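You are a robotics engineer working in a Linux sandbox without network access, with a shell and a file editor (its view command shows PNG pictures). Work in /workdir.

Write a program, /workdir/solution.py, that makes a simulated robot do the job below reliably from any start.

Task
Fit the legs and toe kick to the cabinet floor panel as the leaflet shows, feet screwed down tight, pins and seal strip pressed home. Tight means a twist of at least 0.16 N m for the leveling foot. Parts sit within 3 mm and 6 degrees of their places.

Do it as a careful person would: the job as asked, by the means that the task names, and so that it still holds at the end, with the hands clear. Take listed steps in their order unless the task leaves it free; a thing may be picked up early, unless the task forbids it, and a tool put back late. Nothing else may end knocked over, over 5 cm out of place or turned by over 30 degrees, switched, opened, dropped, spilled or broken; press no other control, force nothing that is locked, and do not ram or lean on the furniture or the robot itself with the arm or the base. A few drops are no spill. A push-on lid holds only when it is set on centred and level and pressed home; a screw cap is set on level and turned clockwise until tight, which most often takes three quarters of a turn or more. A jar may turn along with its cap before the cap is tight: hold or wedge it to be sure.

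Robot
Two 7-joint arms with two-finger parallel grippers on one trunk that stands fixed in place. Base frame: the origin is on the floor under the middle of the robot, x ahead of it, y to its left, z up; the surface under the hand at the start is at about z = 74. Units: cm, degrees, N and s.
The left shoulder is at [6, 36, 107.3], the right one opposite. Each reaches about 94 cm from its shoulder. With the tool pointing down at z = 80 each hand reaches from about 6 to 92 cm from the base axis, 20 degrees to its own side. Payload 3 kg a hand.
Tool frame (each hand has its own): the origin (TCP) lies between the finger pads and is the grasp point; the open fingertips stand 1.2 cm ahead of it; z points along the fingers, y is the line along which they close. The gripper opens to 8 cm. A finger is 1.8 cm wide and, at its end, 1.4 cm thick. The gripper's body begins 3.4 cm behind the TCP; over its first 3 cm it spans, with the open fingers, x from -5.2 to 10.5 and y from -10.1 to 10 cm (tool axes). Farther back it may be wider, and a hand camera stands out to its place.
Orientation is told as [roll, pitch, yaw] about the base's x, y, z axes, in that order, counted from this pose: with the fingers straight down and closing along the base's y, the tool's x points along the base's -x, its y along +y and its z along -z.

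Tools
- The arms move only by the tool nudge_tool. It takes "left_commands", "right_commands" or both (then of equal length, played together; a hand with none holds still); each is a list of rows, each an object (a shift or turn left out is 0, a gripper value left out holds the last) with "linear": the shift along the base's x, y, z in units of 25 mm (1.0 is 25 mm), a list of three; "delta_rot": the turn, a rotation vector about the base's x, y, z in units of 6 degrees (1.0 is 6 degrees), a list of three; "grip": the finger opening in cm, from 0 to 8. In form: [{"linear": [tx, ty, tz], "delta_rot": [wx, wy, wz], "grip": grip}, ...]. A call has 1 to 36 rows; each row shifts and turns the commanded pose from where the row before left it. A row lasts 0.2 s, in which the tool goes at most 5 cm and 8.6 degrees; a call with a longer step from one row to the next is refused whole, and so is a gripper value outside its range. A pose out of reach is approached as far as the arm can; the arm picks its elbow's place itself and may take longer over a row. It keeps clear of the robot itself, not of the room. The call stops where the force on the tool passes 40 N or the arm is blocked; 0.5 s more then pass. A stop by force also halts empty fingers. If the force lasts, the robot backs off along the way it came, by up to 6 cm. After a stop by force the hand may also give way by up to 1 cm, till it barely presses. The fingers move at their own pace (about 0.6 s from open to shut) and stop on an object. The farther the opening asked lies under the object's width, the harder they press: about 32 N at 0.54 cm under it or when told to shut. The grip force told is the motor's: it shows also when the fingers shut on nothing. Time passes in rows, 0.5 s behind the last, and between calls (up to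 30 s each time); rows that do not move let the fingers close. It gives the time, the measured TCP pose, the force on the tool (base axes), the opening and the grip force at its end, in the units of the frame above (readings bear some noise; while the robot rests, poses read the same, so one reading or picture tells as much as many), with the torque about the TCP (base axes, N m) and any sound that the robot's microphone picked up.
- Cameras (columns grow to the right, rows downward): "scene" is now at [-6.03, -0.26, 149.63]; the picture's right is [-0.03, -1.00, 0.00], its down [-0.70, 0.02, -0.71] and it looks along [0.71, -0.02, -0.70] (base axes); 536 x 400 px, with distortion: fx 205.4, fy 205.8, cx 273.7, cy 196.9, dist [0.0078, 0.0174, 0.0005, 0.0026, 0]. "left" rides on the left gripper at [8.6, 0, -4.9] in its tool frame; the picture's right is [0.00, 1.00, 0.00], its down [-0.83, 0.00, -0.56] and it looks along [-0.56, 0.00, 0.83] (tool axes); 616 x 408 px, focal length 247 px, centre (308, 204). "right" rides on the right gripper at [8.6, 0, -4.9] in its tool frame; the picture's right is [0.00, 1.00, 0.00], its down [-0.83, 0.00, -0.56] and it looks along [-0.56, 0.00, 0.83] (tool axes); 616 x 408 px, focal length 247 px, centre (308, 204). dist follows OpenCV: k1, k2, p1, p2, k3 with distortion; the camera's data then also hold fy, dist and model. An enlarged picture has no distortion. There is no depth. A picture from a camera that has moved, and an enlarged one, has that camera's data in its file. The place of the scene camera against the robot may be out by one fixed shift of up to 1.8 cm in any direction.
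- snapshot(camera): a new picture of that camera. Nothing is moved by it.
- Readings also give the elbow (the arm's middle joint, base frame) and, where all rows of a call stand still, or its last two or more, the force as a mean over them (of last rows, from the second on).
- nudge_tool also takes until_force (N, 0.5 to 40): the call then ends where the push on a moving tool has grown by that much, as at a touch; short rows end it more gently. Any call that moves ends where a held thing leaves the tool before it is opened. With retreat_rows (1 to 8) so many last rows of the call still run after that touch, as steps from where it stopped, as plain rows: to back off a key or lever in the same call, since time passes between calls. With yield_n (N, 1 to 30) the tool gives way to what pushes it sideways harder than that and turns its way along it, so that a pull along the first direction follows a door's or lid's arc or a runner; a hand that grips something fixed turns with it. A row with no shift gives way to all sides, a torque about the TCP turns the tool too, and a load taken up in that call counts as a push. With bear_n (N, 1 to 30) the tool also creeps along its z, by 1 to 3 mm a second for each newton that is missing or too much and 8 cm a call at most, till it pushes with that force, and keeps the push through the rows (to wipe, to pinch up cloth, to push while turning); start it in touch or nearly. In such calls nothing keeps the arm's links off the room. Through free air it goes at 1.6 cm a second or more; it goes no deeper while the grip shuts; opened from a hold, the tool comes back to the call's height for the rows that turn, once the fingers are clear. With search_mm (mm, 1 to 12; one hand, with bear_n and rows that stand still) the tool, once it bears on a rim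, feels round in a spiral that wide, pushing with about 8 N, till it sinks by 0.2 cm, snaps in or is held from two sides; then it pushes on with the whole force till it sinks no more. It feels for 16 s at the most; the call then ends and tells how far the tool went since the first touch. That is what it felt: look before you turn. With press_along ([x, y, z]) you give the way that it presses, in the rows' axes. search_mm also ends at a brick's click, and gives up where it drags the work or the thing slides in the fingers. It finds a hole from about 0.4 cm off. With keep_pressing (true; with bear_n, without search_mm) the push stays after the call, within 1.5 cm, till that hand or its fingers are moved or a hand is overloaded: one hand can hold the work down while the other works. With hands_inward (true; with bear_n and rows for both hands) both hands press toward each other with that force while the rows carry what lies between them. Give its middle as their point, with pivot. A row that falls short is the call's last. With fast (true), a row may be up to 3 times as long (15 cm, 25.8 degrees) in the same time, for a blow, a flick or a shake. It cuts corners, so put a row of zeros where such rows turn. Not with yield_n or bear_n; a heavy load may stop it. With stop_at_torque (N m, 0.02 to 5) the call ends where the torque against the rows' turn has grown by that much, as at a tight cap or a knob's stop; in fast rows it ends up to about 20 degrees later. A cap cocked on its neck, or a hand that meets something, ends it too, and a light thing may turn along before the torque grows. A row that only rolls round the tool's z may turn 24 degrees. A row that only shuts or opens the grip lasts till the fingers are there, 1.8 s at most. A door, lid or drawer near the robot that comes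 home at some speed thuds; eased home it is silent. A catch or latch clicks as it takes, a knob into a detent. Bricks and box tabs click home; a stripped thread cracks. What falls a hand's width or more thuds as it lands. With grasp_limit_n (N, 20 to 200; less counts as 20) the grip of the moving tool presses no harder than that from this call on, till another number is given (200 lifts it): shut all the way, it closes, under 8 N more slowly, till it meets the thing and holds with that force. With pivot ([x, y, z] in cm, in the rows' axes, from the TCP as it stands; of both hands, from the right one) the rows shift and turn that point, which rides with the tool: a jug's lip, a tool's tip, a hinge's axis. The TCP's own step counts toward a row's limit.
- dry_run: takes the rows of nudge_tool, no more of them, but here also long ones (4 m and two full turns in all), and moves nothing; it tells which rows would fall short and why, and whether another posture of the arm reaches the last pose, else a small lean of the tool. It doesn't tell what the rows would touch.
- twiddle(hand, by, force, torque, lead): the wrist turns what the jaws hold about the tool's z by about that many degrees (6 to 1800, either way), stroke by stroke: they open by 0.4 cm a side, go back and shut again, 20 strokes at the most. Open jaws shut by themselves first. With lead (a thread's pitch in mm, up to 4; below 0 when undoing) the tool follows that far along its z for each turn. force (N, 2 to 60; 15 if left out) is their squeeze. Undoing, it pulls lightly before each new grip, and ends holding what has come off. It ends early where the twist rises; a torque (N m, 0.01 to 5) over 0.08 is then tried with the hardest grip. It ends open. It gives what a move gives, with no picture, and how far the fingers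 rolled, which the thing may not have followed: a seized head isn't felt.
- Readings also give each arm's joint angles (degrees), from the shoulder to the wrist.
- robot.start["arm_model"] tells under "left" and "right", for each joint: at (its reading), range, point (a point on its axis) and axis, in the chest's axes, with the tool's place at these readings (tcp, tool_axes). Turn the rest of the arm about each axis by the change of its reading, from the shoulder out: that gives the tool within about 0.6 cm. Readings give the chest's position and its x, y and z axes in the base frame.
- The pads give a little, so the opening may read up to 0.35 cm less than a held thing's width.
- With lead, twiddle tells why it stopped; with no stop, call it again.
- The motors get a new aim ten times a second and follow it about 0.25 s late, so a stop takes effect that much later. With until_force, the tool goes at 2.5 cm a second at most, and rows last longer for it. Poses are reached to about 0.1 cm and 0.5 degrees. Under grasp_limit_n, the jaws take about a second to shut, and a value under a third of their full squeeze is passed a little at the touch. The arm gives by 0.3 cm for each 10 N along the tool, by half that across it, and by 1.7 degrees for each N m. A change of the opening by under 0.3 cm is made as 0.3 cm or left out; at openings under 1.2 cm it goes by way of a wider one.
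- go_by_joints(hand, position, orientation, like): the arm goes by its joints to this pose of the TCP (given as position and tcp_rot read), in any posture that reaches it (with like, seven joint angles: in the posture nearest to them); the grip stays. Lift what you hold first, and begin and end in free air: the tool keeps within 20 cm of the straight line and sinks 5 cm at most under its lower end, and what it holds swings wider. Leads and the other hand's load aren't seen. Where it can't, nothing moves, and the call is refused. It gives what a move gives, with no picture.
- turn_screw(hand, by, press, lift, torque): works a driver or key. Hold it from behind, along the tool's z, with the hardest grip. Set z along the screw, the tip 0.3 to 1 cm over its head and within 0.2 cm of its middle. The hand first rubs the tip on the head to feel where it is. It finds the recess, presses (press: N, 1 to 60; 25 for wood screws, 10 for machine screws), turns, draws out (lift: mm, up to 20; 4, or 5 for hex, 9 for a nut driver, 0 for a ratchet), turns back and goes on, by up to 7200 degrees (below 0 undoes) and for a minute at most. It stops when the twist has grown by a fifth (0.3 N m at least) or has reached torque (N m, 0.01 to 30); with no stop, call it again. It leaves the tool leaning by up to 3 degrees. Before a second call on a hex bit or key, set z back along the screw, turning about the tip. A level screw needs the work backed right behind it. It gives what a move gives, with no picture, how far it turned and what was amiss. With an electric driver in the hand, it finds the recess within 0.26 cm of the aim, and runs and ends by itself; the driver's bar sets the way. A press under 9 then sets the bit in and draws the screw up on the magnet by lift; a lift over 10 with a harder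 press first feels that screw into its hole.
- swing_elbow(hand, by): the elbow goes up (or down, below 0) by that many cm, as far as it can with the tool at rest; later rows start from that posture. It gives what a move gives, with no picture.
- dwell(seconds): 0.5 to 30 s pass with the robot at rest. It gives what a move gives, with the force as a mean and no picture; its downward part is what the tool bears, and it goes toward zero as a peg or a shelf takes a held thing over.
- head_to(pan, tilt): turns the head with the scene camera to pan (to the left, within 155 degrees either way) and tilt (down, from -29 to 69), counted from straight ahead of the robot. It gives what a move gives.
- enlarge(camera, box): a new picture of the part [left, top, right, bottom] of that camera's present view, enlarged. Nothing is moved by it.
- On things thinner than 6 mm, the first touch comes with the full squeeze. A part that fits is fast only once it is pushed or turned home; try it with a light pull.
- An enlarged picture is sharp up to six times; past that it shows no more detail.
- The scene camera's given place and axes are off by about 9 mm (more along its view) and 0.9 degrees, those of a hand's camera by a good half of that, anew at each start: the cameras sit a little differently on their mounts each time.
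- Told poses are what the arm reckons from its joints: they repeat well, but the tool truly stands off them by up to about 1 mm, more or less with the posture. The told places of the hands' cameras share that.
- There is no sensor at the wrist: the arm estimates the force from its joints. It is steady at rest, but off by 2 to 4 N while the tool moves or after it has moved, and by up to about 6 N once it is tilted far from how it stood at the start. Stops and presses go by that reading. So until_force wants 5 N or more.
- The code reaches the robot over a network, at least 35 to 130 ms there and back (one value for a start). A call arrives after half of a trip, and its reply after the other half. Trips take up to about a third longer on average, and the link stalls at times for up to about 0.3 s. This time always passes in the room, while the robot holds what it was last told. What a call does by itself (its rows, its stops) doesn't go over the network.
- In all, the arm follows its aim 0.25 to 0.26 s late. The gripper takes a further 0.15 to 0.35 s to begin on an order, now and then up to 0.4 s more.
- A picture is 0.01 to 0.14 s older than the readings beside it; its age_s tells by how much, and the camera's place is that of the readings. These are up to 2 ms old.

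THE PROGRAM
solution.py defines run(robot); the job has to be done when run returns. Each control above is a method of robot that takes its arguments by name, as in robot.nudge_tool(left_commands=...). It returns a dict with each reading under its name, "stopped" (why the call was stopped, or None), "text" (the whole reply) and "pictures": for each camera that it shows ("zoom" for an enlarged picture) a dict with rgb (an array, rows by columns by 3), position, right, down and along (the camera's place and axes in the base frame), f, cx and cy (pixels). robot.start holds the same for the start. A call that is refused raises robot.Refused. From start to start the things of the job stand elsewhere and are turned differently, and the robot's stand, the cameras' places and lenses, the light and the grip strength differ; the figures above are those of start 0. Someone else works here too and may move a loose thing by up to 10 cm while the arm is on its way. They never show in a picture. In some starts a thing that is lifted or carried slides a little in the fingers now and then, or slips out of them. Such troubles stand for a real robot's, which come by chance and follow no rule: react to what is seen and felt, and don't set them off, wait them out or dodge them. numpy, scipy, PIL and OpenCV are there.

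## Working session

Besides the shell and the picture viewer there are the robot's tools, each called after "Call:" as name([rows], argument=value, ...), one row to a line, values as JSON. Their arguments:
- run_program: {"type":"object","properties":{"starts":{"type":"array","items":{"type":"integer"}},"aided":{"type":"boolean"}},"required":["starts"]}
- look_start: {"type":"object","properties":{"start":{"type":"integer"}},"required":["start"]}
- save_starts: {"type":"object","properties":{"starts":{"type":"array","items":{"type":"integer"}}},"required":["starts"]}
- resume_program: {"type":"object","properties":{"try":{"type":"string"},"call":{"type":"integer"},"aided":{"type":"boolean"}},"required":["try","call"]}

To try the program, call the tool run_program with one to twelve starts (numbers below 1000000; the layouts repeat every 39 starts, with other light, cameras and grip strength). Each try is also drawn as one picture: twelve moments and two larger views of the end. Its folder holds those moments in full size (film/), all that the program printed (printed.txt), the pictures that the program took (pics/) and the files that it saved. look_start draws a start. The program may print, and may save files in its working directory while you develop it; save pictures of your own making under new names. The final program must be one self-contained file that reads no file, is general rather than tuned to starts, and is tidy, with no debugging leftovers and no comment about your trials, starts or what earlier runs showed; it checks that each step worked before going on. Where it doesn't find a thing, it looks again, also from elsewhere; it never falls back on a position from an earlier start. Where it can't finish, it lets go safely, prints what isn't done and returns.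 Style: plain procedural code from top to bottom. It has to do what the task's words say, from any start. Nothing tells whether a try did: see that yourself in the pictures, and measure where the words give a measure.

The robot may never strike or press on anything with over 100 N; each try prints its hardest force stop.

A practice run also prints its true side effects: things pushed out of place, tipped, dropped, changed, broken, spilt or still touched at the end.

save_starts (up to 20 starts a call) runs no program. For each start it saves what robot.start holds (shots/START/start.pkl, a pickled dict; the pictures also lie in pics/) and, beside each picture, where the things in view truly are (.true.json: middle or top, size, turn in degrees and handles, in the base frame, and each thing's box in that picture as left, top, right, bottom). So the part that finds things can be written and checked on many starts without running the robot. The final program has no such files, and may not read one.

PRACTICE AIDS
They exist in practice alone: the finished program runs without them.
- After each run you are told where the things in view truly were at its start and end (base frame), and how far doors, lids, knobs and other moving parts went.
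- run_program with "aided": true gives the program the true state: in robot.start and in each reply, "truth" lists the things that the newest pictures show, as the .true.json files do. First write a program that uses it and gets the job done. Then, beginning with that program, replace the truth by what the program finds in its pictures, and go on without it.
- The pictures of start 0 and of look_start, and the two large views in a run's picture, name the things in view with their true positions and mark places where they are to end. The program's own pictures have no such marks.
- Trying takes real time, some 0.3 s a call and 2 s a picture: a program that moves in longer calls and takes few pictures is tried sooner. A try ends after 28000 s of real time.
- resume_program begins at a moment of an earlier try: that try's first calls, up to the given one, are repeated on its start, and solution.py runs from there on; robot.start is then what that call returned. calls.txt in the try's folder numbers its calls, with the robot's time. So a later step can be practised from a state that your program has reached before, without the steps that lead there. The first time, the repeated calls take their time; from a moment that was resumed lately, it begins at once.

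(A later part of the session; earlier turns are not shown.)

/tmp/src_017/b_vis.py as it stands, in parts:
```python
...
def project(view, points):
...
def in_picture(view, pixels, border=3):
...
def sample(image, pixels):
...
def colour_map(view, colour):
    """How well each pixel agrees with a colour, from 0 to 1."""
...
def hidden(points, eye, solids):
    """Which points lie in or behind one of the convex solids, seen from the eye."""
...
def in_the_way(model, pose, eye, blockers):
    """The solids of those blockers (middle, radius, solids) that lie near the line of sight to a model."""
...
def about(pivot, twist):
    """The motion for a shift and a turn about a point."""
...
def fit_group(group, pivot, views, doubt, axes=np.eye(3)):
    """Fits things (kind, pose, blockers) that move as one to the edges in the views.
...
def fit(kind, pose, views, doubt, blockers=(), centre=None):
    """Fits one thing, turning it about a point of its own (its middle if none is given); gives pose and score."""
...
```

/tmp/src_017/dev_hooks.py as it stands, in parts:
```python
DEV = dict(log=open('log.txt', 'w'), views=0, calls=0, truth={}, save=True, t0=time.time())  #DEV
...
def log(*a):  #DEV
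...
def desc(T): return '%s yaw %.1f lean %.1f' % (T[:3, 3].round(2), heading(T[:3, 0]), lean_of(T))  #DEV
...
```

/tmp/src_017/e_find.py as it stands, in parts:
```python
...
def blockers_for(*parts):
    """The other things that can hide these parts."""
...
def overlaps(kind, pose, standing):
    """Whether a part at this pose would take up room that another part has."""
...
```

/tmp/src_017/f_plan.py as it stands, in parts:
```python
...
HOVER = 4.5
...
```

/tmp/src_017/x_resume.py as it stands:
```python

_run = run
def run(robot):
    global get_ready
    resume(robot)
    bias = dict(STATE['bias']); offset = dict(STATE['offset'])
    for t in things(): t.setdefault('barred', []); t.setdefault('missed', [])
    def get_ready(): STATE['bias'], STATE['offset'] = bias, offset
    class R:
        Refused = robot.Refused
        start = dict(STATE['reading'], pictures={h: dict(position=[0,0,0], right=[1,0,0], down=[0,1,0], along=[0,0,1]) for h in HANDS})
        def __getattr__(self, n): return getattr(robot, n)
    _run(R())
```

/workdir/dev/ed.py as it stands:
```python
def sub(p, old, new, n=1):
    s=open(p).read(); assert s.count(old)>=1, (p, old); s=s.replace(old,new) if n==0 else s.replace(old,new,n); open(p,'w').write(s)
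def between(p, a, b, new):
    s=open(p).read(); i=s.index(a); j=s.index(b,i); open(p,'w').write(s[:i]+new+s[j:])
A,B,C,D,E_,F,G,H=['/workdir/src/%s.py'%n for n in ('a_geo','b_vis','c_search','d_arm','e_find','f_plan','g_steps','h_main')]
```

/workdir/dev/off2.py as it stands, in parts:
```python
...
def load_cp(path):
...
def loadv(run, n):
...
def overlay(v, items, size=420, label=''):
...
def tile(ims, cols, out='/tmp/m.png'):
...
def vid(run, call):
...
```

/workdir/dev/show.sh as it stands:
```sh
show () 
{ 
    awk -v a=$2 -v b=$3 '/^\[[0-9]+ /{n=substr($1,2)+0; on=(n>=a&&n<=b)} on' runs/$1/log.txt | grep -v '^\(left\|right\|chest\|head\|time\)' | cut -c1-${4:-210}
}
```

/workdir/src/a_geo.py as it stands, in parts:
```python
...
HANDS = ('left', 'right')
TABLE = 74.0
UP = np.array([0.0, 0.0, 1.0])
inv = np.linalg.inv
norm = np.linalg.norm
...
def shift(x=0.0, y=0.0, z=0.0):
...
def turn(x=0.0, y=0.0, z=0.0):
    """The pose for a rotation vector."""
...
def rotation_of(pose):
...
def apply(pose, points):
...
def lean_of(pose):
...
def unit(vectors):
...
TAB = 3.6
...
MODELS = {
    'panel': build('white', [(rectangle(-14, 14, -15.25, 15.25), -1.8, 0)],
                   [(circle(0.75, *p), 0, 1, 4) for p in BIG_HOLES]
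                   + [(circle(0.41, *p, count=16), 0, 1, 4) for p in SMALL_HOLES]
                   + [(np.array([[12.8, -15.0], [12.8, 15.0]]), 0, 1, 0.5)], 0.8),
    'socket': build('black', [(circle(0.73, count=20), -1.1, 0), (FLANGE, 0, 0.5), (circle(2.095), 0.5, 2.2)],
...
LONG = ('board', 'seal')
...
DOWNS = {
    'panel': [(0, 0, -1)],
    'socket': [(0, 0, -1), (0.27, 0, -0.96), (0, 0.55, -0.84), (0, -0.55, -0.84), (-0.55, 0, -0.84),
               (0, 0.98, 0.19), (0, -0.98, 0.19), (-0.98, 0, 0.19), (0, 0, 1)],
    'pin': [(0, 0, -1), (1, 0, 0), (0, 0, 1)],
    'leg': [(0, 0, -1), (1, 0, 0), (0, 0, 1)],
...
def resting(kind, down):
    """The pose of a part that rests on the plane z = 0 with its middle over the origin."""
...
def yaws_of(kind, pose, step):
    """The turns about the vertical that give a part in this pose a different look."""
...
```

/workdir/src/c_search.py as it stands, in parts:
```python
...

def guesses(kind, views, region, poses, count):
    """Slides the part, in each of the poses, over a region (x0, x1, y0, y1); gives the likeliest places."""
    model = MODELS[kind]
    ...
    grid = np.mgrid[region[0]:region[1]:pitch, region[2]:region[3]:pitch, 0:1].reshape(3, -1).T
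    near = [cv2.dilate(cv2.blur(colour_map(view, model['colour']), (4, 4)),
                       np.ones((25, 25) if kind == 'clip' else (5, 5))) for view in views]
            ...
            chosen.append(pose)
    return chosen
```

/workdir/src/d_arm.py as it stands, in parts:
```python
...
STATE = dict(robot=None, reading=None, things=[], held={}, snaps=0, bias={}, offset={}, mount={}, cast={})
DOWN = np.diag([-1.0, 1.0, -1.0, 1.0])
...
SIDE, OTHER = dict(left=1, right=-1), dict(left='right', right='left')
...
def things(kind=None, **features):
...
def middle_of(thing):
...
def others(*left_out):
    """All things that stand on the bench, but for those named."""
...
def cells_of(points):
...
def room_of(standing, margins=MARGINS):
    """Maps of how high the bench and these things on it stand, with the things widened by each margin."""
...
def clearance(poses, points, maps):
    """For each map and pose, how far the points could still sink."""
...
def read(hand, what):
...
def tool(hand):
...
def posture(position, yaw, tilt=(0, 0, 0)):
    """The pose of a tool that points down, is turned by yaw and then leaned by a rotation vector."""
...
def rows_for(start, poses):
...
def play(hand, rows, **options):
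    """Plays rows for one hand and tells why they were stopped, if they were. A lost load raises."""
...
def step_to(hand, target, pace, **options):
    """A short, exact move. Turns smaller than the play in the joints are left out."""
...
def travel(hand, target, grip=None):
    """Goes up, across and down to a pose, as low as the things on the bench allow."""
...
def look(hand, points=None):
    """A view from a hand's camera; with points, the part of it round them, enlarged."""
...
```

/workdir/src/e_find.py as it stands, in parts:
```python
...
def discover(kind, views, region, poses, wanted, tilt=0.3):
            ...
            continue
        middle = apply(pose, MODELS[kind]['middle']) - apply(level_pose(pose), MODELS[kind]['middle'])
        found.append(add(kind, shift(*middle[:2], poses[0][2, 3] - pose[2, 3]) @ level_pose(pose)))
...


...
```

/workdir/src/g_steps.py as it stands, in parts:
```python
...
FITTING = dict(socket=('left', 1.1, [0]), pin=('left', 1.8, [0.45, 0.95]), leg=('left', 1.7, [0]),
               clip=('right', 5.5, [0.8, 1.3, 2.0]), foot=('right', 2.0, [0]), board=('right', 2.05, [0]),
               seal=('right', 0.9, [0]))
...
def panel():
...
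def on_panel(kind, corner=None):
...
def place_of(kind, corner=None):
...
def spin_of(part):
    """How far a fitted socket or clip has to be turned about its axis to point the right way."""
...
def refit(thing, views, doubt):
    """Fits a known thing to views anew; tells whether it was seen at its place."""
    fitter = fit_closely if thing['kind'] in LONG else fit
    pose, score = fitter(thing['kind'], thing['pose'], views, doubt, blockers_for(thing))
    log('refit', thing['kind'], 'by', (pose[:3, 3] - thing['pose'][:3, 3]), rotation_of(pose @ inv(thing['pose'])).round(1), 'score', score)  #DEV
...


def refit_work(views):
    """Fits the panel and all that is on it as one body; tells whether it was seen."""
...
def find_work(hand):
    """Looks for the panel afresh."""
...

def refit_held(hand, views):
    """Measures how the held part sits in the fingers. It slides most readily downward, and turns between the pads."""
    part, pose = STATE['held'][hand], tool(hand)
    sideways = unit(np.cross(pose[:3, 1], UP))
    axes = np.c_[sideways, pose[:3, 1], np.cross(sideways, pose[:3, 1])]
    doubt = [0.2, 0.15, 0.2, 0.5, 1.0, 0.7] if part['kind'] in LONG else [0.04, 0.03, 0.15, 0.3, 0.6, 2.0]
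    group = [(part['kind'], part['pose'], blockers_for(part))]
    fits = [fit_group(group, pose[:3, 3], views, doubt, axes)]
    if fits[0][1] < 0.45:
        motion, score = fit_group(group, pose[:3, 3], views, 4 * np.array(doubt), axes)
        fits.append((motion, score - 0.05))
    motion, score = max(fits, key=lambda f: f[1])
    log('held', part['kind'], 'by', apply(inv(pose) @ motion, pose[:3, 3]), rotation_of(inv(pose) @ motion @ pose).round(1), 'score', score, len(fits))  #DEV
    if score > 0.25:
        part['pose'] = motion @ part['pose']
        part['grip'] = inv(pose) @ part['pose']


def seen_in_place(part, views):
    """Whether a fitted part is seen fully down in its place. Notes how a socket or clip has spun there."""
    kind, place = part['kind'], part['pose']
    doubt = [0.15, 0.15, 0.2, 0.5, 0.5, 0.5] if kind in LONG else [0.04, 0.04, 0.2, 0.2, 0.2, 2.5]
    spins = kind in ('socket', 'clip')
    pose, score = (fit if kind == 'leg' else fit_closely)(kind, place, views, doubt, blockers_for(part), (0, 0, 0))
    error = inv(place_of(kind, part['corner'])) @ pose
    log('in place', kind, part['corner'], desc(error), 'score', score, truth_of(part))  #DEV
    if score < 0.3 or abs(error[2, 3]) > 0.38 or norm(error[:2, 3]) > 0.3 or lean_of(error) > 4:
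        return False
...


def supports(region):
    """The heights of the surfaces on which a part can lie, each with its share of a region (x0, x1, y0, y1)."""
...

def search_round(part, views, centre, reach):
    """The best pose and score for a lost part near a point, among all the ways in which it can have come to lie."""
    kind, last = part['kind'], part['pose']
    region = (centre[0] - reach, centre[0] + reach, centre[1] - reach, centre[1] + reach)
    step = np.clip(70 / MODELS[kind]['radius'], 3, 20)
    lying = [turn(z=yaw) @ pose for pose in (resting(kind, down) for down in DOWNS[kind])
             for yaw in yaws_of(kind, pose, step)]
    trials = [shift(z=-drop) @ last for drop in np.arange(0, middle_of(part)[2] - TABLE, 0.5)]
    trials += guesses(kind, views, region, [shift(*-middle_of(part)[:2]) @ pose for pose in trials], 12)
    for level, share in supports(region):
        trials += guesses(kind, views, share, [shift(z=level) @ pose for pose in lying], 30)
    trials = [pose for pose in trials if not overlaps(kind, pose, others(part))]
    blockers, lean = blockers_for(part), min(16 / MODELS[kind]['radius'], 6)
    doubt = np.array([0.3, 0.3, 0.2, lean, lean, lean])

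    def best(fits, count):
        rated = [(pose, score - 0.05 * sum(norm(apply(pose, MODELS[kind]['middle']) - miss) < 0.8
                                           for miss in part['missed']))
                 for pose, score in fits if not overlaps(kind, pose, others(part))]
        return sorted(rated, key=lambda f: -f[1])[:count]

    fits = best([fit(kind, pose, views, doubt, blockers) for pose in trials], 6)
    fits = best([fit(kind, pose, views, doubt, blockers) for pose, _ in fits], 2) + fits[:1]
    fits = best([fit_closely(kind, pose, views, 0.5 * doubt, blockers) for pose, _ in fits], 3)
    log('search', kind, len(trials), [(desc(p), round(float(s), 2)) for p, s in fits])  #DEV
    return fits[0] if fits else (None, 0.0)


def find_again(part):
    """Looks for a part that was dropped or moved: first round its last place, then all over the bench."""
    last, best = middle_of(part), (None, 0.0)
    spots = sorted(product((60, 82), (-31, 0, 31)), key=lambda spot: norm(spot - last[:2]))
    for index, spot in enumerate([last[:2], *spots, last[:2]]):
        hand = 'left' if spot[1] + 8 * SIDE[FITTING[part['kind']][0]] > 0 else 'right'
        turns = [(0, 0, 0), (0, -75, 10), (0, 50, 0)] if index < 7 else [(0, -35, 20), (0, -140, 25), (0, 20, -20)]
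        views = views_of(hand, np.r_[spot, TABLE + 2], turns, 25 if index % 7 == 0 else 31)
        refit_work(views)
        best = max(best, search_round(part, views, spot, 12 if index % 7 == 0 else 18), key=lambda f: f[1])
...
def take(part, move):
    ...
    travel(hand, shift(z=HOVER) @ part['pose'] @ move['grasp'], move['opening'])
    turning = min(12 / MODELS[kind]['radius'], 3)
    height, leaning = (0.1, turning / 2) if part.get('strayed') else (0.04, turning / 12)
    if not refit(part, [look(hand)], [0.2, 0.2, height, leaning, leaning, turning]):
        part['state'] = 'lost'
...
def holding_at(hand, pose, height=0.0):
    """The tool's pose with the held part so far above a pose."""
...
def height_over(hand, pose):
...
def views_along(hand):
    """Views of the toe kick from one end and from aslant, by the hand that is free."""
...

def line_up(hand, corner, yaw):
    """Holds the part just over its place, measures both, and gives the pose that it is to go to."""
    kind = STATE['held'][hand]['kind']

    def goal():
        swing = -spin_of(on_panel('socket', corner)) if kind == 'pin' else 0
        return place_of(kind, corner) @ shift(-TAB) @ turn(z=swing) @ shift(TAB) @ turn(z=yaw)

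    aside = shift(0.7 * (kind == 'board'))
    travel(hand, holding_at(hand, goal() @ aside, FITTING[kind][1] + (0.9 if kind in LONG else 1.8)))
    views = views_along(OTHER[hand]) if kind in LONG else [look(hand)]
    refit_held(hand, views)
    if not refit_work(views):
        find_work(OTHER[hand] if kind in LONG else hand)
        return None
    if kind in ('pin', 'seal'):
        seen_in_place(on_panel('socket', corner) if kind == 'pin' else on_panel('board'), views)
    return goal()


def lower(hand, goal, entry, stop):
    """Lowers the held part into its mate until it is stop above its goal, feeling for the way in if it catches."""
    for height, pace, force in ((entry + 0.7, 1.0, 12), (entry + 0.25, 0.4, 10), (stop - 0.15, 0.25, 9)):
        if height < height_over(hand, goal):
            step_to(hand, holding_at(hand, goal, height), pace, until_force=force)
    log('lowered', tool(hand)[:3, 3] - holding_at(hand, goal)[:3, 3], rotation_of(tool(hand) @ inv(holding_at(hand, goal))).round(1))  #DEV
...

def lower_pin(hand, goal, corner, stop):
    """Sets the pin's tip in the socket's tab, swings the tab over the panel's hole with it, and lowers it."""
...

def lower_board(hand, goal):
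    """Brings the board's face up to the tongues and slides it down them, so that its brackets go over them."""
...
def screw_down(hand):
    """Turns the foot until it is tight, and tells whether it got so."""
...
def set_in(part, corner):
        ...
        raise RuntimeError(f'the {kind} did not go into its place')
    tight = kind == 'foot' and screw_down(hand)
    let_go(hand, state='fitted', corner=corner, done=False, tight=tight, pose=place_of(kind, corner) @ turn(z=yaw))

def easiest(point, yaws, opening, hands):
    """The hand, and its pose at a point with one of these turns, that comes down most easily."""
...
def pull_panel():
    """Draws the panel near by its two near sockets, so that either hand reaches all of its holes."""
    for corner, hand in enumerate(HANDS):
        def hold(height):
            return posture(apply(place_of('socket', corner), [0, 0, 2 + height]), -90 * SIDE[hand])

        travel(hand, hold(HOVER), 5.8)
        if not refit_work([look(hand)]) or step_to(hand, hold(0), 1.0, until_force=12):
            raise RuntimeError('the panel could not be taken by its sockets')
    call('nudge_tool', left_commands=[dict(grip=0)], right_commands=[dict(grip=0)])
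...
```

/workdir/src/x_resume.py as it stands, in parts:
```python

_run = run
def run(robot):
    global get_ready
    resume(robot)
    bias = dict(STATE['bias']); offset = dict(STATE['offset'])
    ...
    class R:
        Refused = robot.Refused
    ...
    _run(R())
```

View /tmp/m.png

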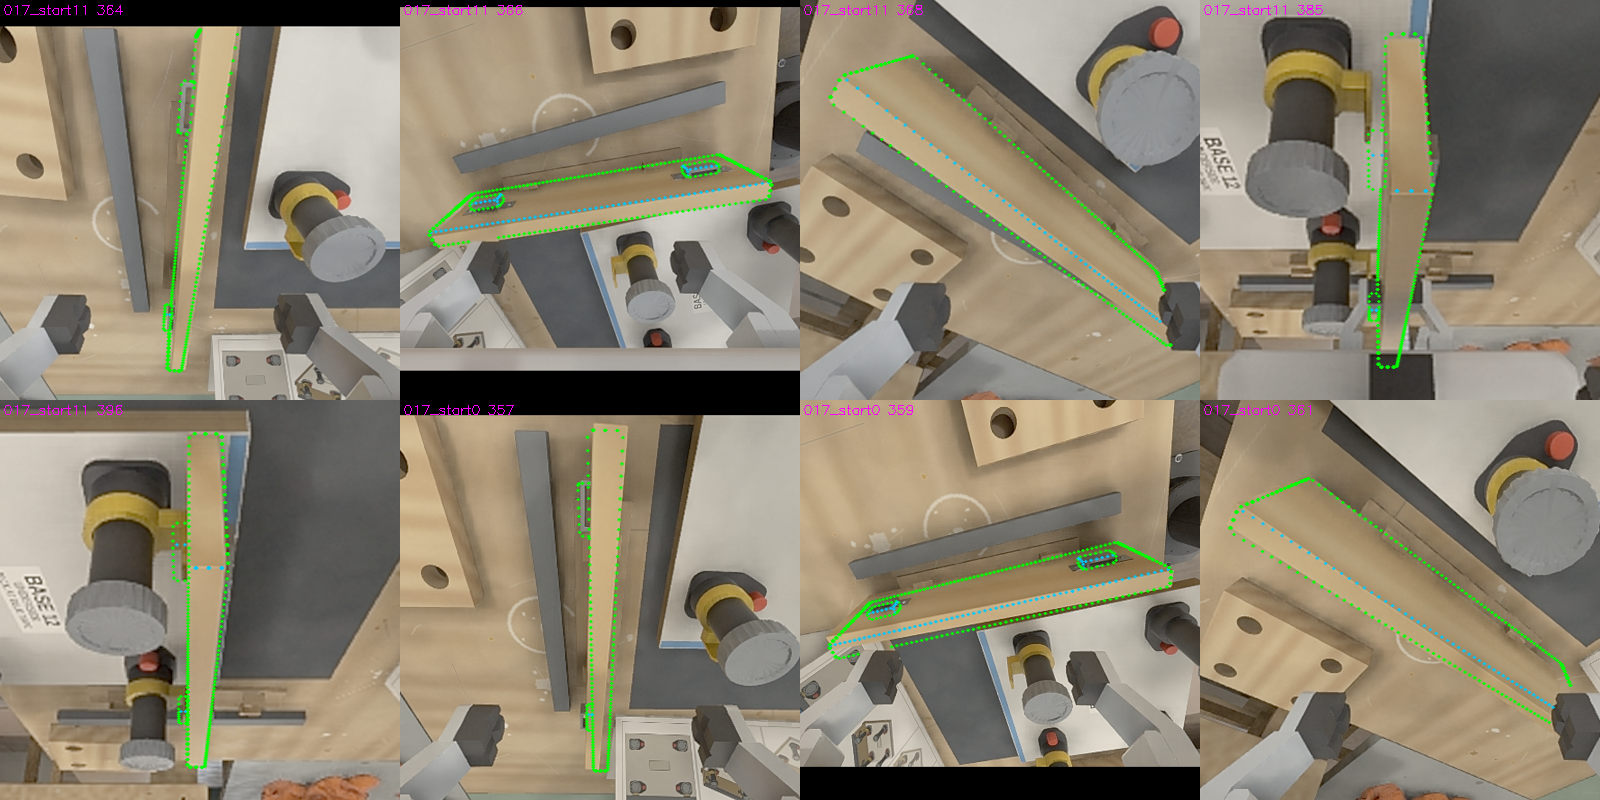

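```bash
cd /workdir; cat > /tmp/e1.py <<'EOF'
exec(open('/workdir/dev/ed.py').read())
# guesses on a height map
sub(C, '''def guesses(kind, views, region, poses, count):
    """Slides the part, in each of the poses, over a region (x0, x1, y0, y1); gives the likeliest places."""''',
'''def guesses(kind, views, region, poses, count, heights=None):
    """Slides the part, in each of the poses, over a region (x0, x1, y0, y1); gives the likeliest places.

    With a map of heights, the poses are lifted onto it.
    """''')
sub(C, '''    near = [cv2.dilate(''', '''    if heights is not None:
        grid[:, 2] = heights[cells_of(grid)]
    near = [cv2.dilate(''')
sub(C, '''    return chosen
''', '''    return chosen


def right_way_round(pose, views, blockers):
    """The board's pose or its reverse, whichever has the grey brackets and not bare wood in their places."""
    def greyness(trial):
        points, total = apply(trial, [(-1.6, y + k, 4.25) for y in (11.2, -11.2) for k in (-1, -0.5, 0.5, 1)]), 0
        for view in views:
            pixels, eye = project(view, points), view['camera'][:3, 3]
            shown = in_picture(view, pixels) & (unit(eye - points) @ trial[:3, 0] < -0.15)
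            shown &= ~hidden(points, eye, view['blockers'] + in_the_way(MODELS['board'], trial, eye, blockers))
            total += (0.5 - sample(colour_map(view, 'wood'), pixels[shown])).sum()
        return total

    return max(pose, pose @ turn(z=180), key=greyness)
''')
sub(E_, '''        middle = apply(pose, MODELS[kind]['middle']) - apply(level_pose''', '''        pose = right_way_round(pose, views, blockers) if kind == 'board' else pose
        middle = apply(pose, MODELS[kind]['middle']) - apply(level_pose''')
sub(G, '''    fitter = fit_closely if thing['kind'] in LONG else fit
    pose, score = fitter(thing''', '''    pose, score = fit(thing''')
between(G, 'def refit_held', 'def seen_in_place', '''def refit_held(hand, views):
    """Measures how the held part sits in the fingers. It slides most readily downward, and turns between the pads."""
    part, pose = STATE['held'][hand], tool(hand)
    sideways, pads = unit(np.cross(pose[:3, 1], UP)), apply(pose, [0, 0, 0.5])
    axes, blockers = np.c_[sideways, pose[:3, 1], np.cross(sideways, pose[:3, 1])], blockers_for(part)

    def fit_from(change, doubt, handicap):
        motion, score = fit_group([(part['kind'], change @ part['pose'], blockers)], pads, views, doubt, axes)
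        return motion @ change, score - handicap

    if part['kind'] in LONG:
        doubt = np.array([0.25, 0.15, 0.2, 0.5, 1.0, 0.7])
        changes = [shift(*slide * sideways) for slide in np.arange(-10, 10.1, 0.8)]
    else:
        doubt = np.array([0.04, 0.03, 0.15, 0.3, 0.6, 2.0])
        changes = [about(pads, np.r_[0, 0, 0, angle * pose[:3, 1]]) for angle in range(-36, 37, 9)]
    fits = [fit_from(np.eye(4), doubt, 0)]
    if fits[0][1] < 0.6 if part['kind'] in LONG else fits[0][1] < 0.5:
        fits += [fit_from(np.eye(4), 4 * doubt, 0.05), *(fit_from(c, 1.5 * doubt, 0.05) for c in changes)]
    motion, score = max(fits, key=lambda f: f[1])
    log('held', part['kind'], 'by', apply(inv(pose) @ motion, pose[:3, 3]), rotation_of(inv(pose) @ motion @ pose).round(1), 'score', score, len(fits), fits[0][1])  #DEV
    if score > 0.25:
        part['pose'] = motion @ part['pose']
        part['grip'] = inv(pose) @ part['pose']


''')
between(G, 'def supports', 'def find_again', '''def search_round(part, views, centre, reach):
    """The best pose and score for a lost part near a point, among all the ways in which it can have come to lie."""
    kind, last, standing = part['kind'], part['pose'], others(part)
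    model, heights, blockers = MODELS[kind], room_of(standing, [0])[0], blockers_for(part)
    doubt = np.array([0.3, 0.3, 0.2, *[min(16 / model['radius'], 6)] * 3])
    lying = [turn(z=yaw) @ pose for pose in (resting(kind, down) for down in DOWNS[kind])
             for yaw in yaws_of(kind, pose, np.clip(70 / model['radius'], 3, 20))]

    def square(point, half):
        return point[0] - half, point[0] + half, point[1] - half, point[1] + half

    def rating(pose, score):
        gap, middle = clearance(pose, model['skin'], heights), apply(pose, model['middle'])
        unlikely = gap > 0.5 or (gap < -0.6 and lean_of(pose) > 20)
        return score - 0.08 * unlikely - 0.05 * sum(norm(middle - miss) < 0.8 for miss in part['missed'])

    def best(fitter, poses, count, doubt=doubt):
        fits = [fitter(kind, pose, views, doubt, blockers) for pose in poses if not overlaps(kind, pose, standing)]
        rated = [(pose, rating(pose, score)) for pose, score in fits if not overlaps(kind, pose, standing)]
        return sorted(rated, key=lambda f: -f[1])[:count]

    trials = [shift(z=-drop) @ last for drop in np.arange(0, middle_of(part)[2] - TABLE, 0.5)]
    trials += guesses(kind, views, square(centre, reach), [shift(*-middle_of(part)[:2]) @ t for t in trials], 12)
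    fits = best(fit, trials + guesses(kind, views, square(centre, reach), lying, 60, heights), 6)
    log('stage one', [(desc(p), round(float(s), 2)) for p, s in fits[:2]])  #DEV
    if fits and fits[0][1] < 0.6:
        for middle in np.unique([apply(pose, model['middle']).round() for pose, _ in fits[:3]], axis=0):
            levels = [shift(z=middle[2] + rise - apply(pose, model['middle'])[2]) @ pose
                      for rise in np.arange(-1, 1.1, 0.5) for pose in lying]
            fits += best(fit, guesses(kind, views, square(middle, 1.5), levels, 20), 3)
    fits = best(fit_closely, [pose for pose, _ in best(fit, [pose for pose, _ in fits], 3)], 3, 0.5 * doubt)
    log('search', kind, len(trials), [(desc(p), round(float(s), 2)) for p, s in fits])  #DEV
    pose, score = fits[0] if fits else (None, 0.0)
    return right_way_round(pose, views, blockers) if fits and kind == 'board' else pose, score


''')
sub(G, '''    turning = min(12 / MODELS[kind]['radius'], 3)
    height, leaning = (0.1, turning / 2) if part.get('strayed') else (0.04, turning / 12)
    if not refit(part, [look(hand)], [0.2, 0.2, height, leaning, leaning, turning]):''',
'''    turning = np.clip(12 / MODELS[kind]['radius'], 1.2, 3)
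    height, leaning = (0.1, turning / 2) if part.get('strayed') else (0.04, turning / 12)
    if not refit(part, [look(hand)], [0.22, 0.22, height, leaning, leaning, turning]):''')
between(G, 'def line_up', 'def lower(', '''def line_up(hand, corner, yaw):
    """Holds the part just over its place, measures both, and gives the pose that it is to go to."""
    kind = STATE['held'][hand]['kind']

    def goal():
        place = place_of(kind, corner)
        if kind == 'pin':
            place[:3, 3] = apply(on_panel('socket', corner)['pose'], [TAB, 0, 0.5])
        return place @ turn(z=yaw)

    aside = shift(0.7 * (kind == 'board'))
    travel(hand, holding_at(hand, goal() @ aside, FITTING[kind][1] + (0.9 if kind in LONG else 1.8)))
    views = views_along(OTHER[hand]) if kind in LONG else [look(hand)]
    refit_held(hand, views)
    if kind == 'pin':
        seen_in_place(on_panel('socket', corner), views)
    if not refit_work(views):
        find_work(OTHER[hand] if kind in LONG else hand)
        return None
    if kind in ('pin', 'seal'):
        seen_in_place(on_panel('socket', corner) if kind == 'pin' else on_panel('board'), views)
    return goal()


''')
between(G, 'def lower_pin', 'def lower_board', '''def poke(hand, path, stop):
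    """Takes the held pin along a path, just clear of what it stood on, and lowers it; tells how high it then is."""
    now, height = tool(hand), height_over(hand, path[-1]) + 0.12
    poses = [shift(z=0.12) @ now] + [shift(*(holding_at(hand, pose, height) - now)[:3, 3]) @ now for pose in path]
    play(hand, rows_for(now, poses), until_force=12)
    step_to(hand, holding_at(hand, path[-1], stop - 0.15), 0.25, until_force=9)
    log('poked', tool(hand)[:3, 3] - holding_at(hand, path[-1])[:3, 3])  #DEV
    return height_over(hand, path[-1])


def lower_pin(hand, goal, corner, stop):
    """Sets the pin's tip in the socket's tab, swings the tab with it, and pokes along that arc for the panel's hole."""
    socket, deep = on_panel('socket', corner), max(0.85, stop + 0.15)
    for height, pace, force in ((2.7, 1.0, 12), (2.25, 0.4, 10), (stop - 0.15, 0.25, 9)):
        step_to(hand, holding_at(hand, goal, height), pace, until_force=force)
    log('spin', spin_of(socket), 'lowered', tool(hand)[:3, 3] - holding_at(hand, goal)[:3, 3])  #DEV
    for aside in np.outer((0.15, -0.15, 0.3, -0.3), tool(hand)[:3, 0] * [1, 1, 0]):
        if height_over(hand, goal) > 1.8 and poke(hand, [shift(*aside) @ goal], stop) <= 1.8:
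            goal = shift(*aside) @ goal
    for miss in (0, 2, -2, 4, -4):
        if deep < height_over(hand, goal) <= 1.8:
            start, swing = socket['pose'], spin_of(socket) + miss
            socket['pose'] = start @ turn(z=swing)
            arc = [start @ turn(z=angle) for angle in np.linspace(0, swing, int(abs(swing) / 4) + 2)[1:]]
            path = [shift(*apply(pose, [TAB, 0, 0]) - apply(start, [TAB, 0, 0])) @ goal for pose in arc]
            poke(hand, path, stop)
            goal = path[-1]
    return height_over(hand, goal) <= deep


''')
sub(G, '''    tight = kind == 'foot' and screw_down(hand)
''', '''    on_axis = norm(part['grip'][:2, 3]) < 0.25 and part['grip'][2, 2] < -0.998
    tight = kind == 'foot' and on_axis and screw_down(hand)
''')
sub(G, '''    for corner, hand in enumerate(HANDS):
        def hold(height):
            return posture(apply(place_of('socket', corner), [0, 0, 2 + height]), -90 * SIDE[hand])

        travel(hand, hold(HOVER), 5.8)
        if not refit_work([look(hand)]) or step_to(hand, hold(0), 1.0, until_force=12):
''', '''    for corner, (hand, yaws) in enumerate(zip(HANDS, ((-90, -70, -110), (-60, -45, 120, 135)))):
        hold = inv(panel()['pose']) @ easiest(apply(place_of('socket', corner), 2 * UP), yaws, 5.8, [hand])[1]
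        travel(hand, shift(z=HOVER) @ panel()['pose'] @ hold, 5.8)
        if not refit_work([look(hand)]) or step_to(hand, panel()['pose'] @ hold, 1.0, until_force=12):
''')
sub(H, '< 7:', '< 10:')
EOF
python3 /tmp/e1.py; python3 dev/build.py h_main; grep -n "^def \|^[A-Z_]* =" dev/cover.py | head; ls runs/017_start6/cp_* | head -30
```

```text
1808 lines
8:def take(part,move): part['move']=move; TR.append('%s %.1f t%.0f>%.0f'%(move['hand'][0],move['cost'],180-lean_of(part['pose']@move['grasp']),180-lean_of(move['goal']@move['grasp'])))
9:def set_down(hand,goal):
14:def push(hand,a,b): TR.append('shove %s %s'%(hand[0],(b-a)[:2,3].round(1)))
16:def insert(*a): raise Done
runs/017_start6/cp_pin0_0.pkl
runs/017_start6/cp_pin1_0.pkl
runs/017_start6/cp_pin1_1.pkl
runs/017_start6/cp_pin1_2.pkl
runs/017_start6/cp_pin1_3.pkl
runs/017_start6/cp_pin1_4.pkl
runs/017_start6/cp_pin1_5.pkl
runs/017_start6/cp_pin1_6.pkl
runs/017_start6/cp_socket0_0.pkl
runs/017_start6/cp_socket1_0.pkl
runs/017_start6/cp_socket2_0.pkl
runs/017_start6/cp_socket3_0.pkl
```

```bash
cd /workdir; python3 - <<'EOF'
exec(open('/workdir/dev/ed.py').read())
sub(G, '''    return height_over(hand, goal) <= deep
''', '''    if height_over(hand, goal) <= deep:
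        socket['pose'] = place_of('socket', corner)
    return height_over(hand, goal) <= deep
''')
EOF
cat > /tmp/t2.py <<'EOF'
exec(open('/workdir/dev/off2.py').read())
def restore(v):
    for t,u in zip(STATE['things'], v['things']): t.update(u)
def set_tool(hand, T):
    STATE['bias'][hand]=np.zeros(3); STATE['offset'][hand]=np.zeros(3)
    STATE['reading'][hand+'_position']=T[:3,3]; STATE['reading'][hand+'_tcp_rot']=Rotation.from_matrix((T@DOWN)[:3,:3]).as_euler('xyz',degrees=True)
ims=[]
load_cp('017_start6/cp_pin1_1.pkl')
views=[loadv('017_start6',vid('017_start6',c)) for c in (183,185,187)]
part=things(state='lost')[0]; t=time.time()
pose,s=search_round(part,views,middle_of(part)[:2],12); print(desc(pose),apply(pose,MODELS['pin']['middle']),s,time.time()-t)
ims+=[overlay(v,[('pin',pose)],300) for v in views]
for c in (141,150,159):
    load_cp('017_start6/cp_pin1_0.pkl'); v=loadv('017_start6',vid('017_start6',c)); restore(v)
    part=things(state='held')[0]; set_tool('left',v['tool']); STATE['held']={'left':part}; t=time.time()
    refit_held('left',[v]); print(time.time()-t)
    ims.append(overlay(v,[('pin',part['pose'])],300))
for run,cp,calls in (('017_start11','boardNone_1',(364,366,368)),('017_start14','boardNone_1',(400,402,404))):
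    load_cp('%s/cp_%s.pkl'%(run,cp)); views=[loadv(run,vid(run,c)) for c in calls]; restore(views[-1])
    part=things(state='lost')[0]; t=time.time()
    pose,s=search_round(part,views,middle_of(part)[:2],12); print(desc(pose),s,time.time()-t)
    ims+=[overlay(v,[('board',pose)],300) for v in views]
tile(ims,6)
EOF
python3 /tmp/t2.py; . dev/show.sh; show 017_start14 353 382 150
```

```text
[0 0] stage one [('[53.16 -7.45 74.79] yaw -74.8 lean 0.0', 0.0)]
[0 0] search pin 10 [('[53.16 -7.45 74.79] yaw -74.8 lean 0.0', 0.0), ('[53.45 -7.3  75.  ] yaw -100.0 lean 90.0', -0.08), ('[53.05 -6.7  75.  ] yaw 80.0 lean 90.0', -0.08)]
[53.16 -7.45 74.79] yaw -74.8 lean 0.0 [53.159 -7.448 74.48 ] 0.0 1.7145249843597412
[0 0] held pin by [-0.083  0.018  0.052] [-0.  -2.1 -0.3] score 0.54 1 0.54
0.022137165069580078
[0 0] held pin by [-0.206  0.002 -0.088] [ 0.7 16.1 -2.5] score 0.597 11 0.363
0.1860041618347168
[0 0] held pin by [-0.4    0.049  0.106] [ 1.1 29.9 -3.1] score 0.691 11 0.341
0.19876599311828613
[0 0] stage one [('[ 73.2  -21.45  74.57] yaw -94.3 lean 0.2', 0.7), ('[ 73.19 -21.44  74.58] yaw 85.7 lean 0.2', 0.67)]
[0 0] search board 22 [('[ 73.2  -21.45  74.57] yaw -94.3 lean 0.2', 0.7), ('[ 73.19 -21.45  74.58] yaw 85.7 lean 0.2', 0.66), ('[ 73.19 -21.45  74.58] yaw 85.7 lean 0.2', 0.66)]
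[ 73.2  -21.45  74.57] yaw 85.7 lean 0.2 0.6951750538641116 46.67978644371033
[0 0] stage one [('[61.63 -0.83 75.72] yaw 179.9 lean 0.5', 0.64), ('[61.62 -0.83 75.73] yaw -0.1 lean 0.5', 0.58)]
[0 0] search board 25 [('[61.63 -0.83 75.72] yaw 179.9 lean 0.5', 0.64), ('[61.62 -0.83 75.73] yaw -0.1 lean 0.5', 0.58), ('[61.62 -0.83 75.73] yaw -0.1 lean 0.5', 0.58)]
[61.63 -0.83 75.72] yaw -0.1 lean 0.5 0.6384659072809652 49.20503568649292
[353 1163]     . r 20  [ 71.58 -11.48  91.96] [ 0.2 10.  79.9] F [-2.1  2.3  0.5] g 7.99 0.1 
[354 1163]     view 81 right 247.0
[354 1163] refit work by [-0.039  0.07  -0.02 ] [-0.  0. -0.] score 0.497 1
[354 1163] in place clip 3 [ 0.02 -0.07  0.21] yaw 0.6 lean 0.2 score 0.451 ('toe kick clip', [69.3, -10.9, 79.7], -90.0, 0, [78.0, 81.4])
[354 1163] choose board right cost 0.381 [ 72.  -22.3  82.  180.8   0.   -0.    0. ] [72.9  0.2 83.2 89.4  0.  -0.   0. ] open 3.0
[355 1170]     . r 18  [ 71.99 -22.28  86.47] [   0.1    0.1 -179.4] F [-1.  -0.4 -0.4] g 3.0 0.1 
[356 1170]     view 82 right 247.0
[356 1170] refit board by [-0.76  -0.066 -0.326] [-0.2  0.1  0. ] score 0.879
[357 1173]     . r 4 {'until_force': 12} [ 71.28 -22.33  83.29] [   0.2    0.1 -179.4] F [-1.3  0.8  1. ] g 3.0 0.0 
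[358 1175]     . r 4 {'until_force': 10} [ 71.27 -22.34  81.64] [   0.1    0.  -179.4] F [-0.1  0.2  0.9] g 3.0 0.0 
[359 1176]     . r 1  [ 71.27 -22.34  81.66] [   0.1    0.1 -179.4] F [-0.3  0.4  0.9] g 1.59 42.2 
[360 1177]     . r 4  [ 71.23 -22.38  84.11] [   0.1    0.  -179.4] F [-0.1  0.9 -4.8] g 1.59 41.8 
[361 1183]     . r 24  [73.63  0.2  86.09] [-0.3  0.2 89.7] F [-3.3 -0.2 -1.5] g 1.59 42.2 
[362 1186]     . l 13  [62.03 17.31 96.53] [  0.  -22.2 -44.8] F [-1.3 -2.7 -0.2] g 7.99 0.1 
[363 1186]     view 83 left 247.0
[364 1190]     . l 11  [72.2  22.06 96.08] [  0.  -23.9 -90.4] F [ 0.9 -2.3  0.4] g 7.99 0.0 
[365 1190]     view 84 left 247.0
[365 1190] held board by [ 0.073 -0.13  -0.266] [-0.2 -0.5 -0.9] score 0.461 1
[365 1190] refit work by [ 0.104 -0.09   0.109] [0.  0.  0.1] score 0.6 1
[366 1192]     . r 3 {'until_force': 8} [73.5   0.2  85.56] [-0.3  0.5 88.3] F [ 0.7  2.  -0.4] g 1.59 42.6 
[366 1192] board 0.6 2.6 [ 0.607 -0.017  2.582] [ 0.2 -0.  -0.1]
[367 1194]     . r 4 {'until_force': 8} [72.82  0.26 85.5 ] [-0.3  1.  88.6] F [ 3.7  3.2 -1.9] g 1.59 42.0 
[367 1194] board -0.15 2.5 [-0.073  0.043  2.522] [-0.3  0.   0.2]
[368 1196]     . r 6 {'until_force': 8} [72.86  0.23 84.82] [-0.6  0.5 88.5] F [1.  1.4 0.1] g 1.59 42.5 {'stopped': 'stopped in row 6 (right hand): F
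[368 1196] board -0.15 1.2 [-0.033  0.013  1.842] [ 0.2 -0.3  0.1]
[369 1198]     . r 3  [73.42  0.18 85.86] [ 0.  1. 88.] F [-1.4  0.5 -1.2] g 1.59 42.0 
[370 1200]     . l 11  [62.13 17.32 96.65] [ -0.4 -22.  -44.7] F [ 0.9 -1.4 -0.4] g 7.99 0.0 
[371 1200]     view 85 left 247.0
[372 1204]     . l 11  [72.34 21.91 96.17] [  0.1 -24.  -90.1] F [-1.1 -1.1  0.3] g 7.99 0.1 
[373 1204]     view 86 left 247.0
[373 1204] held board by [ 0.048  0.172 -0.136] [0.3 0.5 0.6] score 0.471 1
[373 1204] refit work by [-0.034 -0.016 -0.044] [-0.  0.  0.] score 0.57 1
[374 1207]     . r 3 {'until_force': 8} [73.65  0.23 85.37] [ 0.   0.4 89. ] F [-1.3  1.2 -1.9] g 1.59 42.2 
[374 1207] board 0.6 2.6 [ 0.619 -0.021  2.572] [-0.2  0.  -0. ]
[375 1209]     . r 4 {'until_force': 8} [72.85  0.29 85.37] [ 0.   0.4 89. ] F [ 1.1  1.1 -1.7] g 1.59 41.4 
[375 1209] board -0.15 2.5 [-0.181  0.039  2.572] [-0.2  0.  -0. ]
[376 1211]     . r 6 {'until_force': 8} [72.99  0.27 84.78] [-0.1  0.2 89. ] F [0.4 2.2 0. ] g 1.59 42.4 {'stopped': 'stopped in row 6 (right hand): F
[376 1211] board -0.15 1.2 [-0.041  0.019  1.982] [-0.  -0.1 -0. ]
[377 1212]     . r 2  [73.58  0.23 85.67] [ 0.4  0.1 89.1] F [-2.1  1.8 -2. ] g 1.59 42.3 
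[378 1215]     . l 11  [62.2  17.32 96.59] [ -0.1 -22.2 -44.9] F [ 1.9 -0.5 -0.5] g 7.99 0.1 
[379 1215]     view 87 left 247.0
[380 1218]     . l 11  [72.15 21.91 96.13] [ -0.2 -23.9 -90. ] F [-0.6 -0.7  0.3] g 7.99 0.0 
[381 1218]     view 88 left 247.0
[381 1218] held board by [-0.099  0.103 -0.102] [0.1 0.3 0.4] score 0.481 1
[381 1218] refit work by [-0.004  0.005  0.044] [0. 0. 0.] score 0.571 1
[382 1223]     . r 2 {'until_force': 8} [73.69  0.22 85.32] [ 0.3  0.2 89.1] F [-1.9  2.8 -1.1] g 1.59 42.3 
[382 1223] board 0.6 2.6 [0.561 0.062 2.581] [-0.4  0.2 -0.3]
```

View /tmp/m.png

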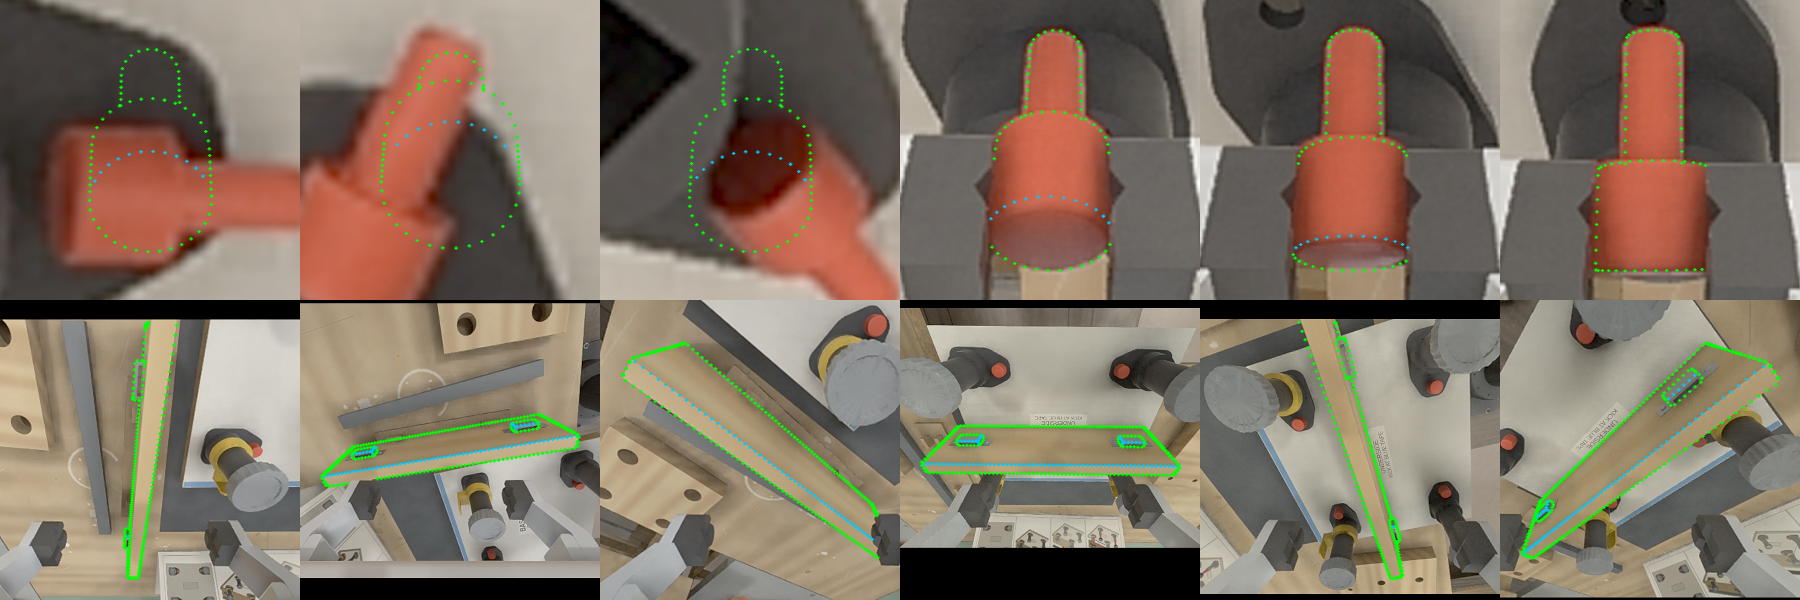

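```bash
cd /workdir; python3 - <<'EOF'
exec(open('/workdir/dev/ed.py').read())
sub(G, '''    kind, last, standing = part['kind'], part['pose'], others(part)
    model, heights, blockers = MODELS[kind], room_of(standing, [0])[0], blockers_for(part)
''', '''    kind, last = part['kind'], part['pose']
    model, heights, blockers = MODELS[kind], room_of(others(part), [0])[0], blockers_for(part)
    twins = [t for t in others(part) if t['kind'] == kind]
''')
sub(G, "overlaps(kind, pose, standing)", "overlaps(kind, pose, twins)", 0)
EOF
cat > /tmp/t2.py <<'EOF'
exec(open('/workdir/dev/off2.py').read())
def restore(v):
    for t,u in zip(STATE['things'], v['things']): t.update(u)
def set_tool(hand, T):
    STATE['bias'][hand]=np.zeros(3); STATE['offset'][hand]=np.zeros(3)
    STATE['reading'][hand+'_position']=T[:3,3]; STATE['reading'][hand+'_tcp_rot']=Rotation.from_matrix((T@DOWN)[:3,:3]).as_euler('xyz',degrees=True)
ims=[]
load_cp('017_start6/cp_pin1_1.pkl')
views=[loadv('017_start6',vid('017_start6',c)) for c in (183,185,187)]
part=things(state='lost')[0]; t=time.time()
pose,s=search_round(part,views,middle_of(part)[:2],12); print(desc(pose),apply(pose,MODELS['pin']['middle']),s,time.time()-t)
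ims+=[overlay(v,[('pin',pose)],300) for v in views]
for run,c in (('017_start14',356),('017_start11',361),('017_start0',354),('017_start13',356),('017_start11',399),('017_start0',392),('017_start13',379)):
    load_cp(run+'/cp_boardNone_0.pkl'); v=loadv(run,vid(run,c)); restore(v)
    part=things('board' if c<370 else 'seal')[0]; print(desc(part['pose'])); refit(part,[v],[.22,.22,.04,.1,.1,1.2]); print('   ',desc(part['pose']), [(t['centre'],t['yaw']) for t in v['truth'] if 'board' in t['name']])
    ims.append(overlay(v,[(part['kind'],part['pose'])],300))
load_cp('017_start14/cp_boardNone_0.pkl'); views=[loadv('017_start14',n) for n in (83,84)]; restore(views[-1])
part=things('board')[0]; T=shift(73.63,.2,86.09); T[:3,:3]=Rotation.from_euler('xyz',[-.3,.2,89.7],degrees=True).as_matrix(); set_tool('right',T@DOWN); STATE['held']={'right':part}
t=time.time(); refit_held('right',views); print(time.time()-t, desc(part['pose']), [(t['centre'],t['yaw']) for t in views[-1]['truth'] if 'board' in t['name']])
ims+=[overlay(v,[('board',part['pose'])],300) for v in views]
tile(ims,6)
EOF
python3 /tmp/t2.py
```

```text
[0 0] stage one [('[52.39 -7.34 76.95] yaw -92.1 lean 74.9', 0.76), ('[52.39 -7.34 76.95] yaw -98.3 lean 75.0', 0.76)]
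[0 0] search pin 10 [('[52.39 -7.34 76.94] yaw -97.1 lean 74.6', 0.76), ('[52.39 -7.34 76.94] yaw -93.8 lean 74.6', 0.76), ('[52.39 -7.34 76.94] yaw -92.9 lean 74.6', 0.76)]
[52.39 -7.34 76.94] yaw -97.1 lean 74.6 [52.444 -7.053 76.863] 0.7585942000925041 2.055730104446411
[ 72.   -22.28  74.6 ] yaw 90.8 lean 0.0
[0 0] refit board by [-0.079 -0.029 -0.106] [-0.   0.2 -0. ] score 0.859
    [ 71.92 -22.31  74.49] yaw 90.7 lean 0.2 [([72.0, -22.6, 78.7], 1.0)]
[ 73.22 -21.64  74.6 ] yaw 84.7 lean 0.0
[0 0] refit board by [-0.234  0.24  -0.035] [-0.   0.2  0.9] score 0.829
    [ 72.98 -21.4   74.57] yaw 85.7 lean 0.2 [([73.1, -21.8, 78.7], -4.0)]
[ 72.9  -21.68  74.6 ] yaw 89.9 lean 0.0
[0 0] refit board by [-0.258 -0.408 -0.033] [-0.   0.1 -2.3] score 0.877
    [ 72.64 -22.09  74.57] yaw 87.7 lean 0.1 [([72.5, -22.5, 78.7], -2.0)]
[ 69.99 -20.8   74.6 ] yaw 91.3 lean 0.0
[0 0] refit board by [-0.016 -0.002 -0.05 ] [0.  0.1 0.3] score 0.801
    [ 69.98 -20.81  74.55] yaw 91.6 lean 0.1 [([70.0, -21.1, 78.7], 1.0)]
[ 72.57 -27.73  74.  ] yaw 89.7 lean 0.0
[0 0] refit seal by [ 0.198 -0.06  -0.01 ] [ 0.  -0.1  0.5] score 0.768
    [ 72.76 -27.79  73.99] yaw 90.2 lean 0.1 [([74.5, 0.0, 79.9], 90.0)]
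[ 72.67 -26.91  74.  ] yaw 89.6 lean 0.0
[0 0] refit seal by [ 0.156  0.076 -0.029] [-0.  -0.1  0.1] score 0.81
    [ 72.83 -26.83  73.97] yaw 89.7 lean 0.1 [([73.3, -0.2, 79.9], -91.0)]
[ 70.79 -26.62  74.  ] yaw 88.0 lean 0.0
[0 0] refit seal by [ 0.175  0.043 -0.021] [-0.  -0.1  0.2] score 0.778
    [ 70.96 -26.58  73.98] yaw 88.2 lean 0.1 [([73.9, -0.4, 79.9], -91.0)]
[0 0] held board by [ 0.845  0.039 -0.387] [0.2 0.2 0.1] score 0.565 28 0.389
3.3320538997650146 [73.65 -0.65 79.13] yaw -0.2 lean 0.5 [([73.3, -0.5, 83.2], -90.0)]
```

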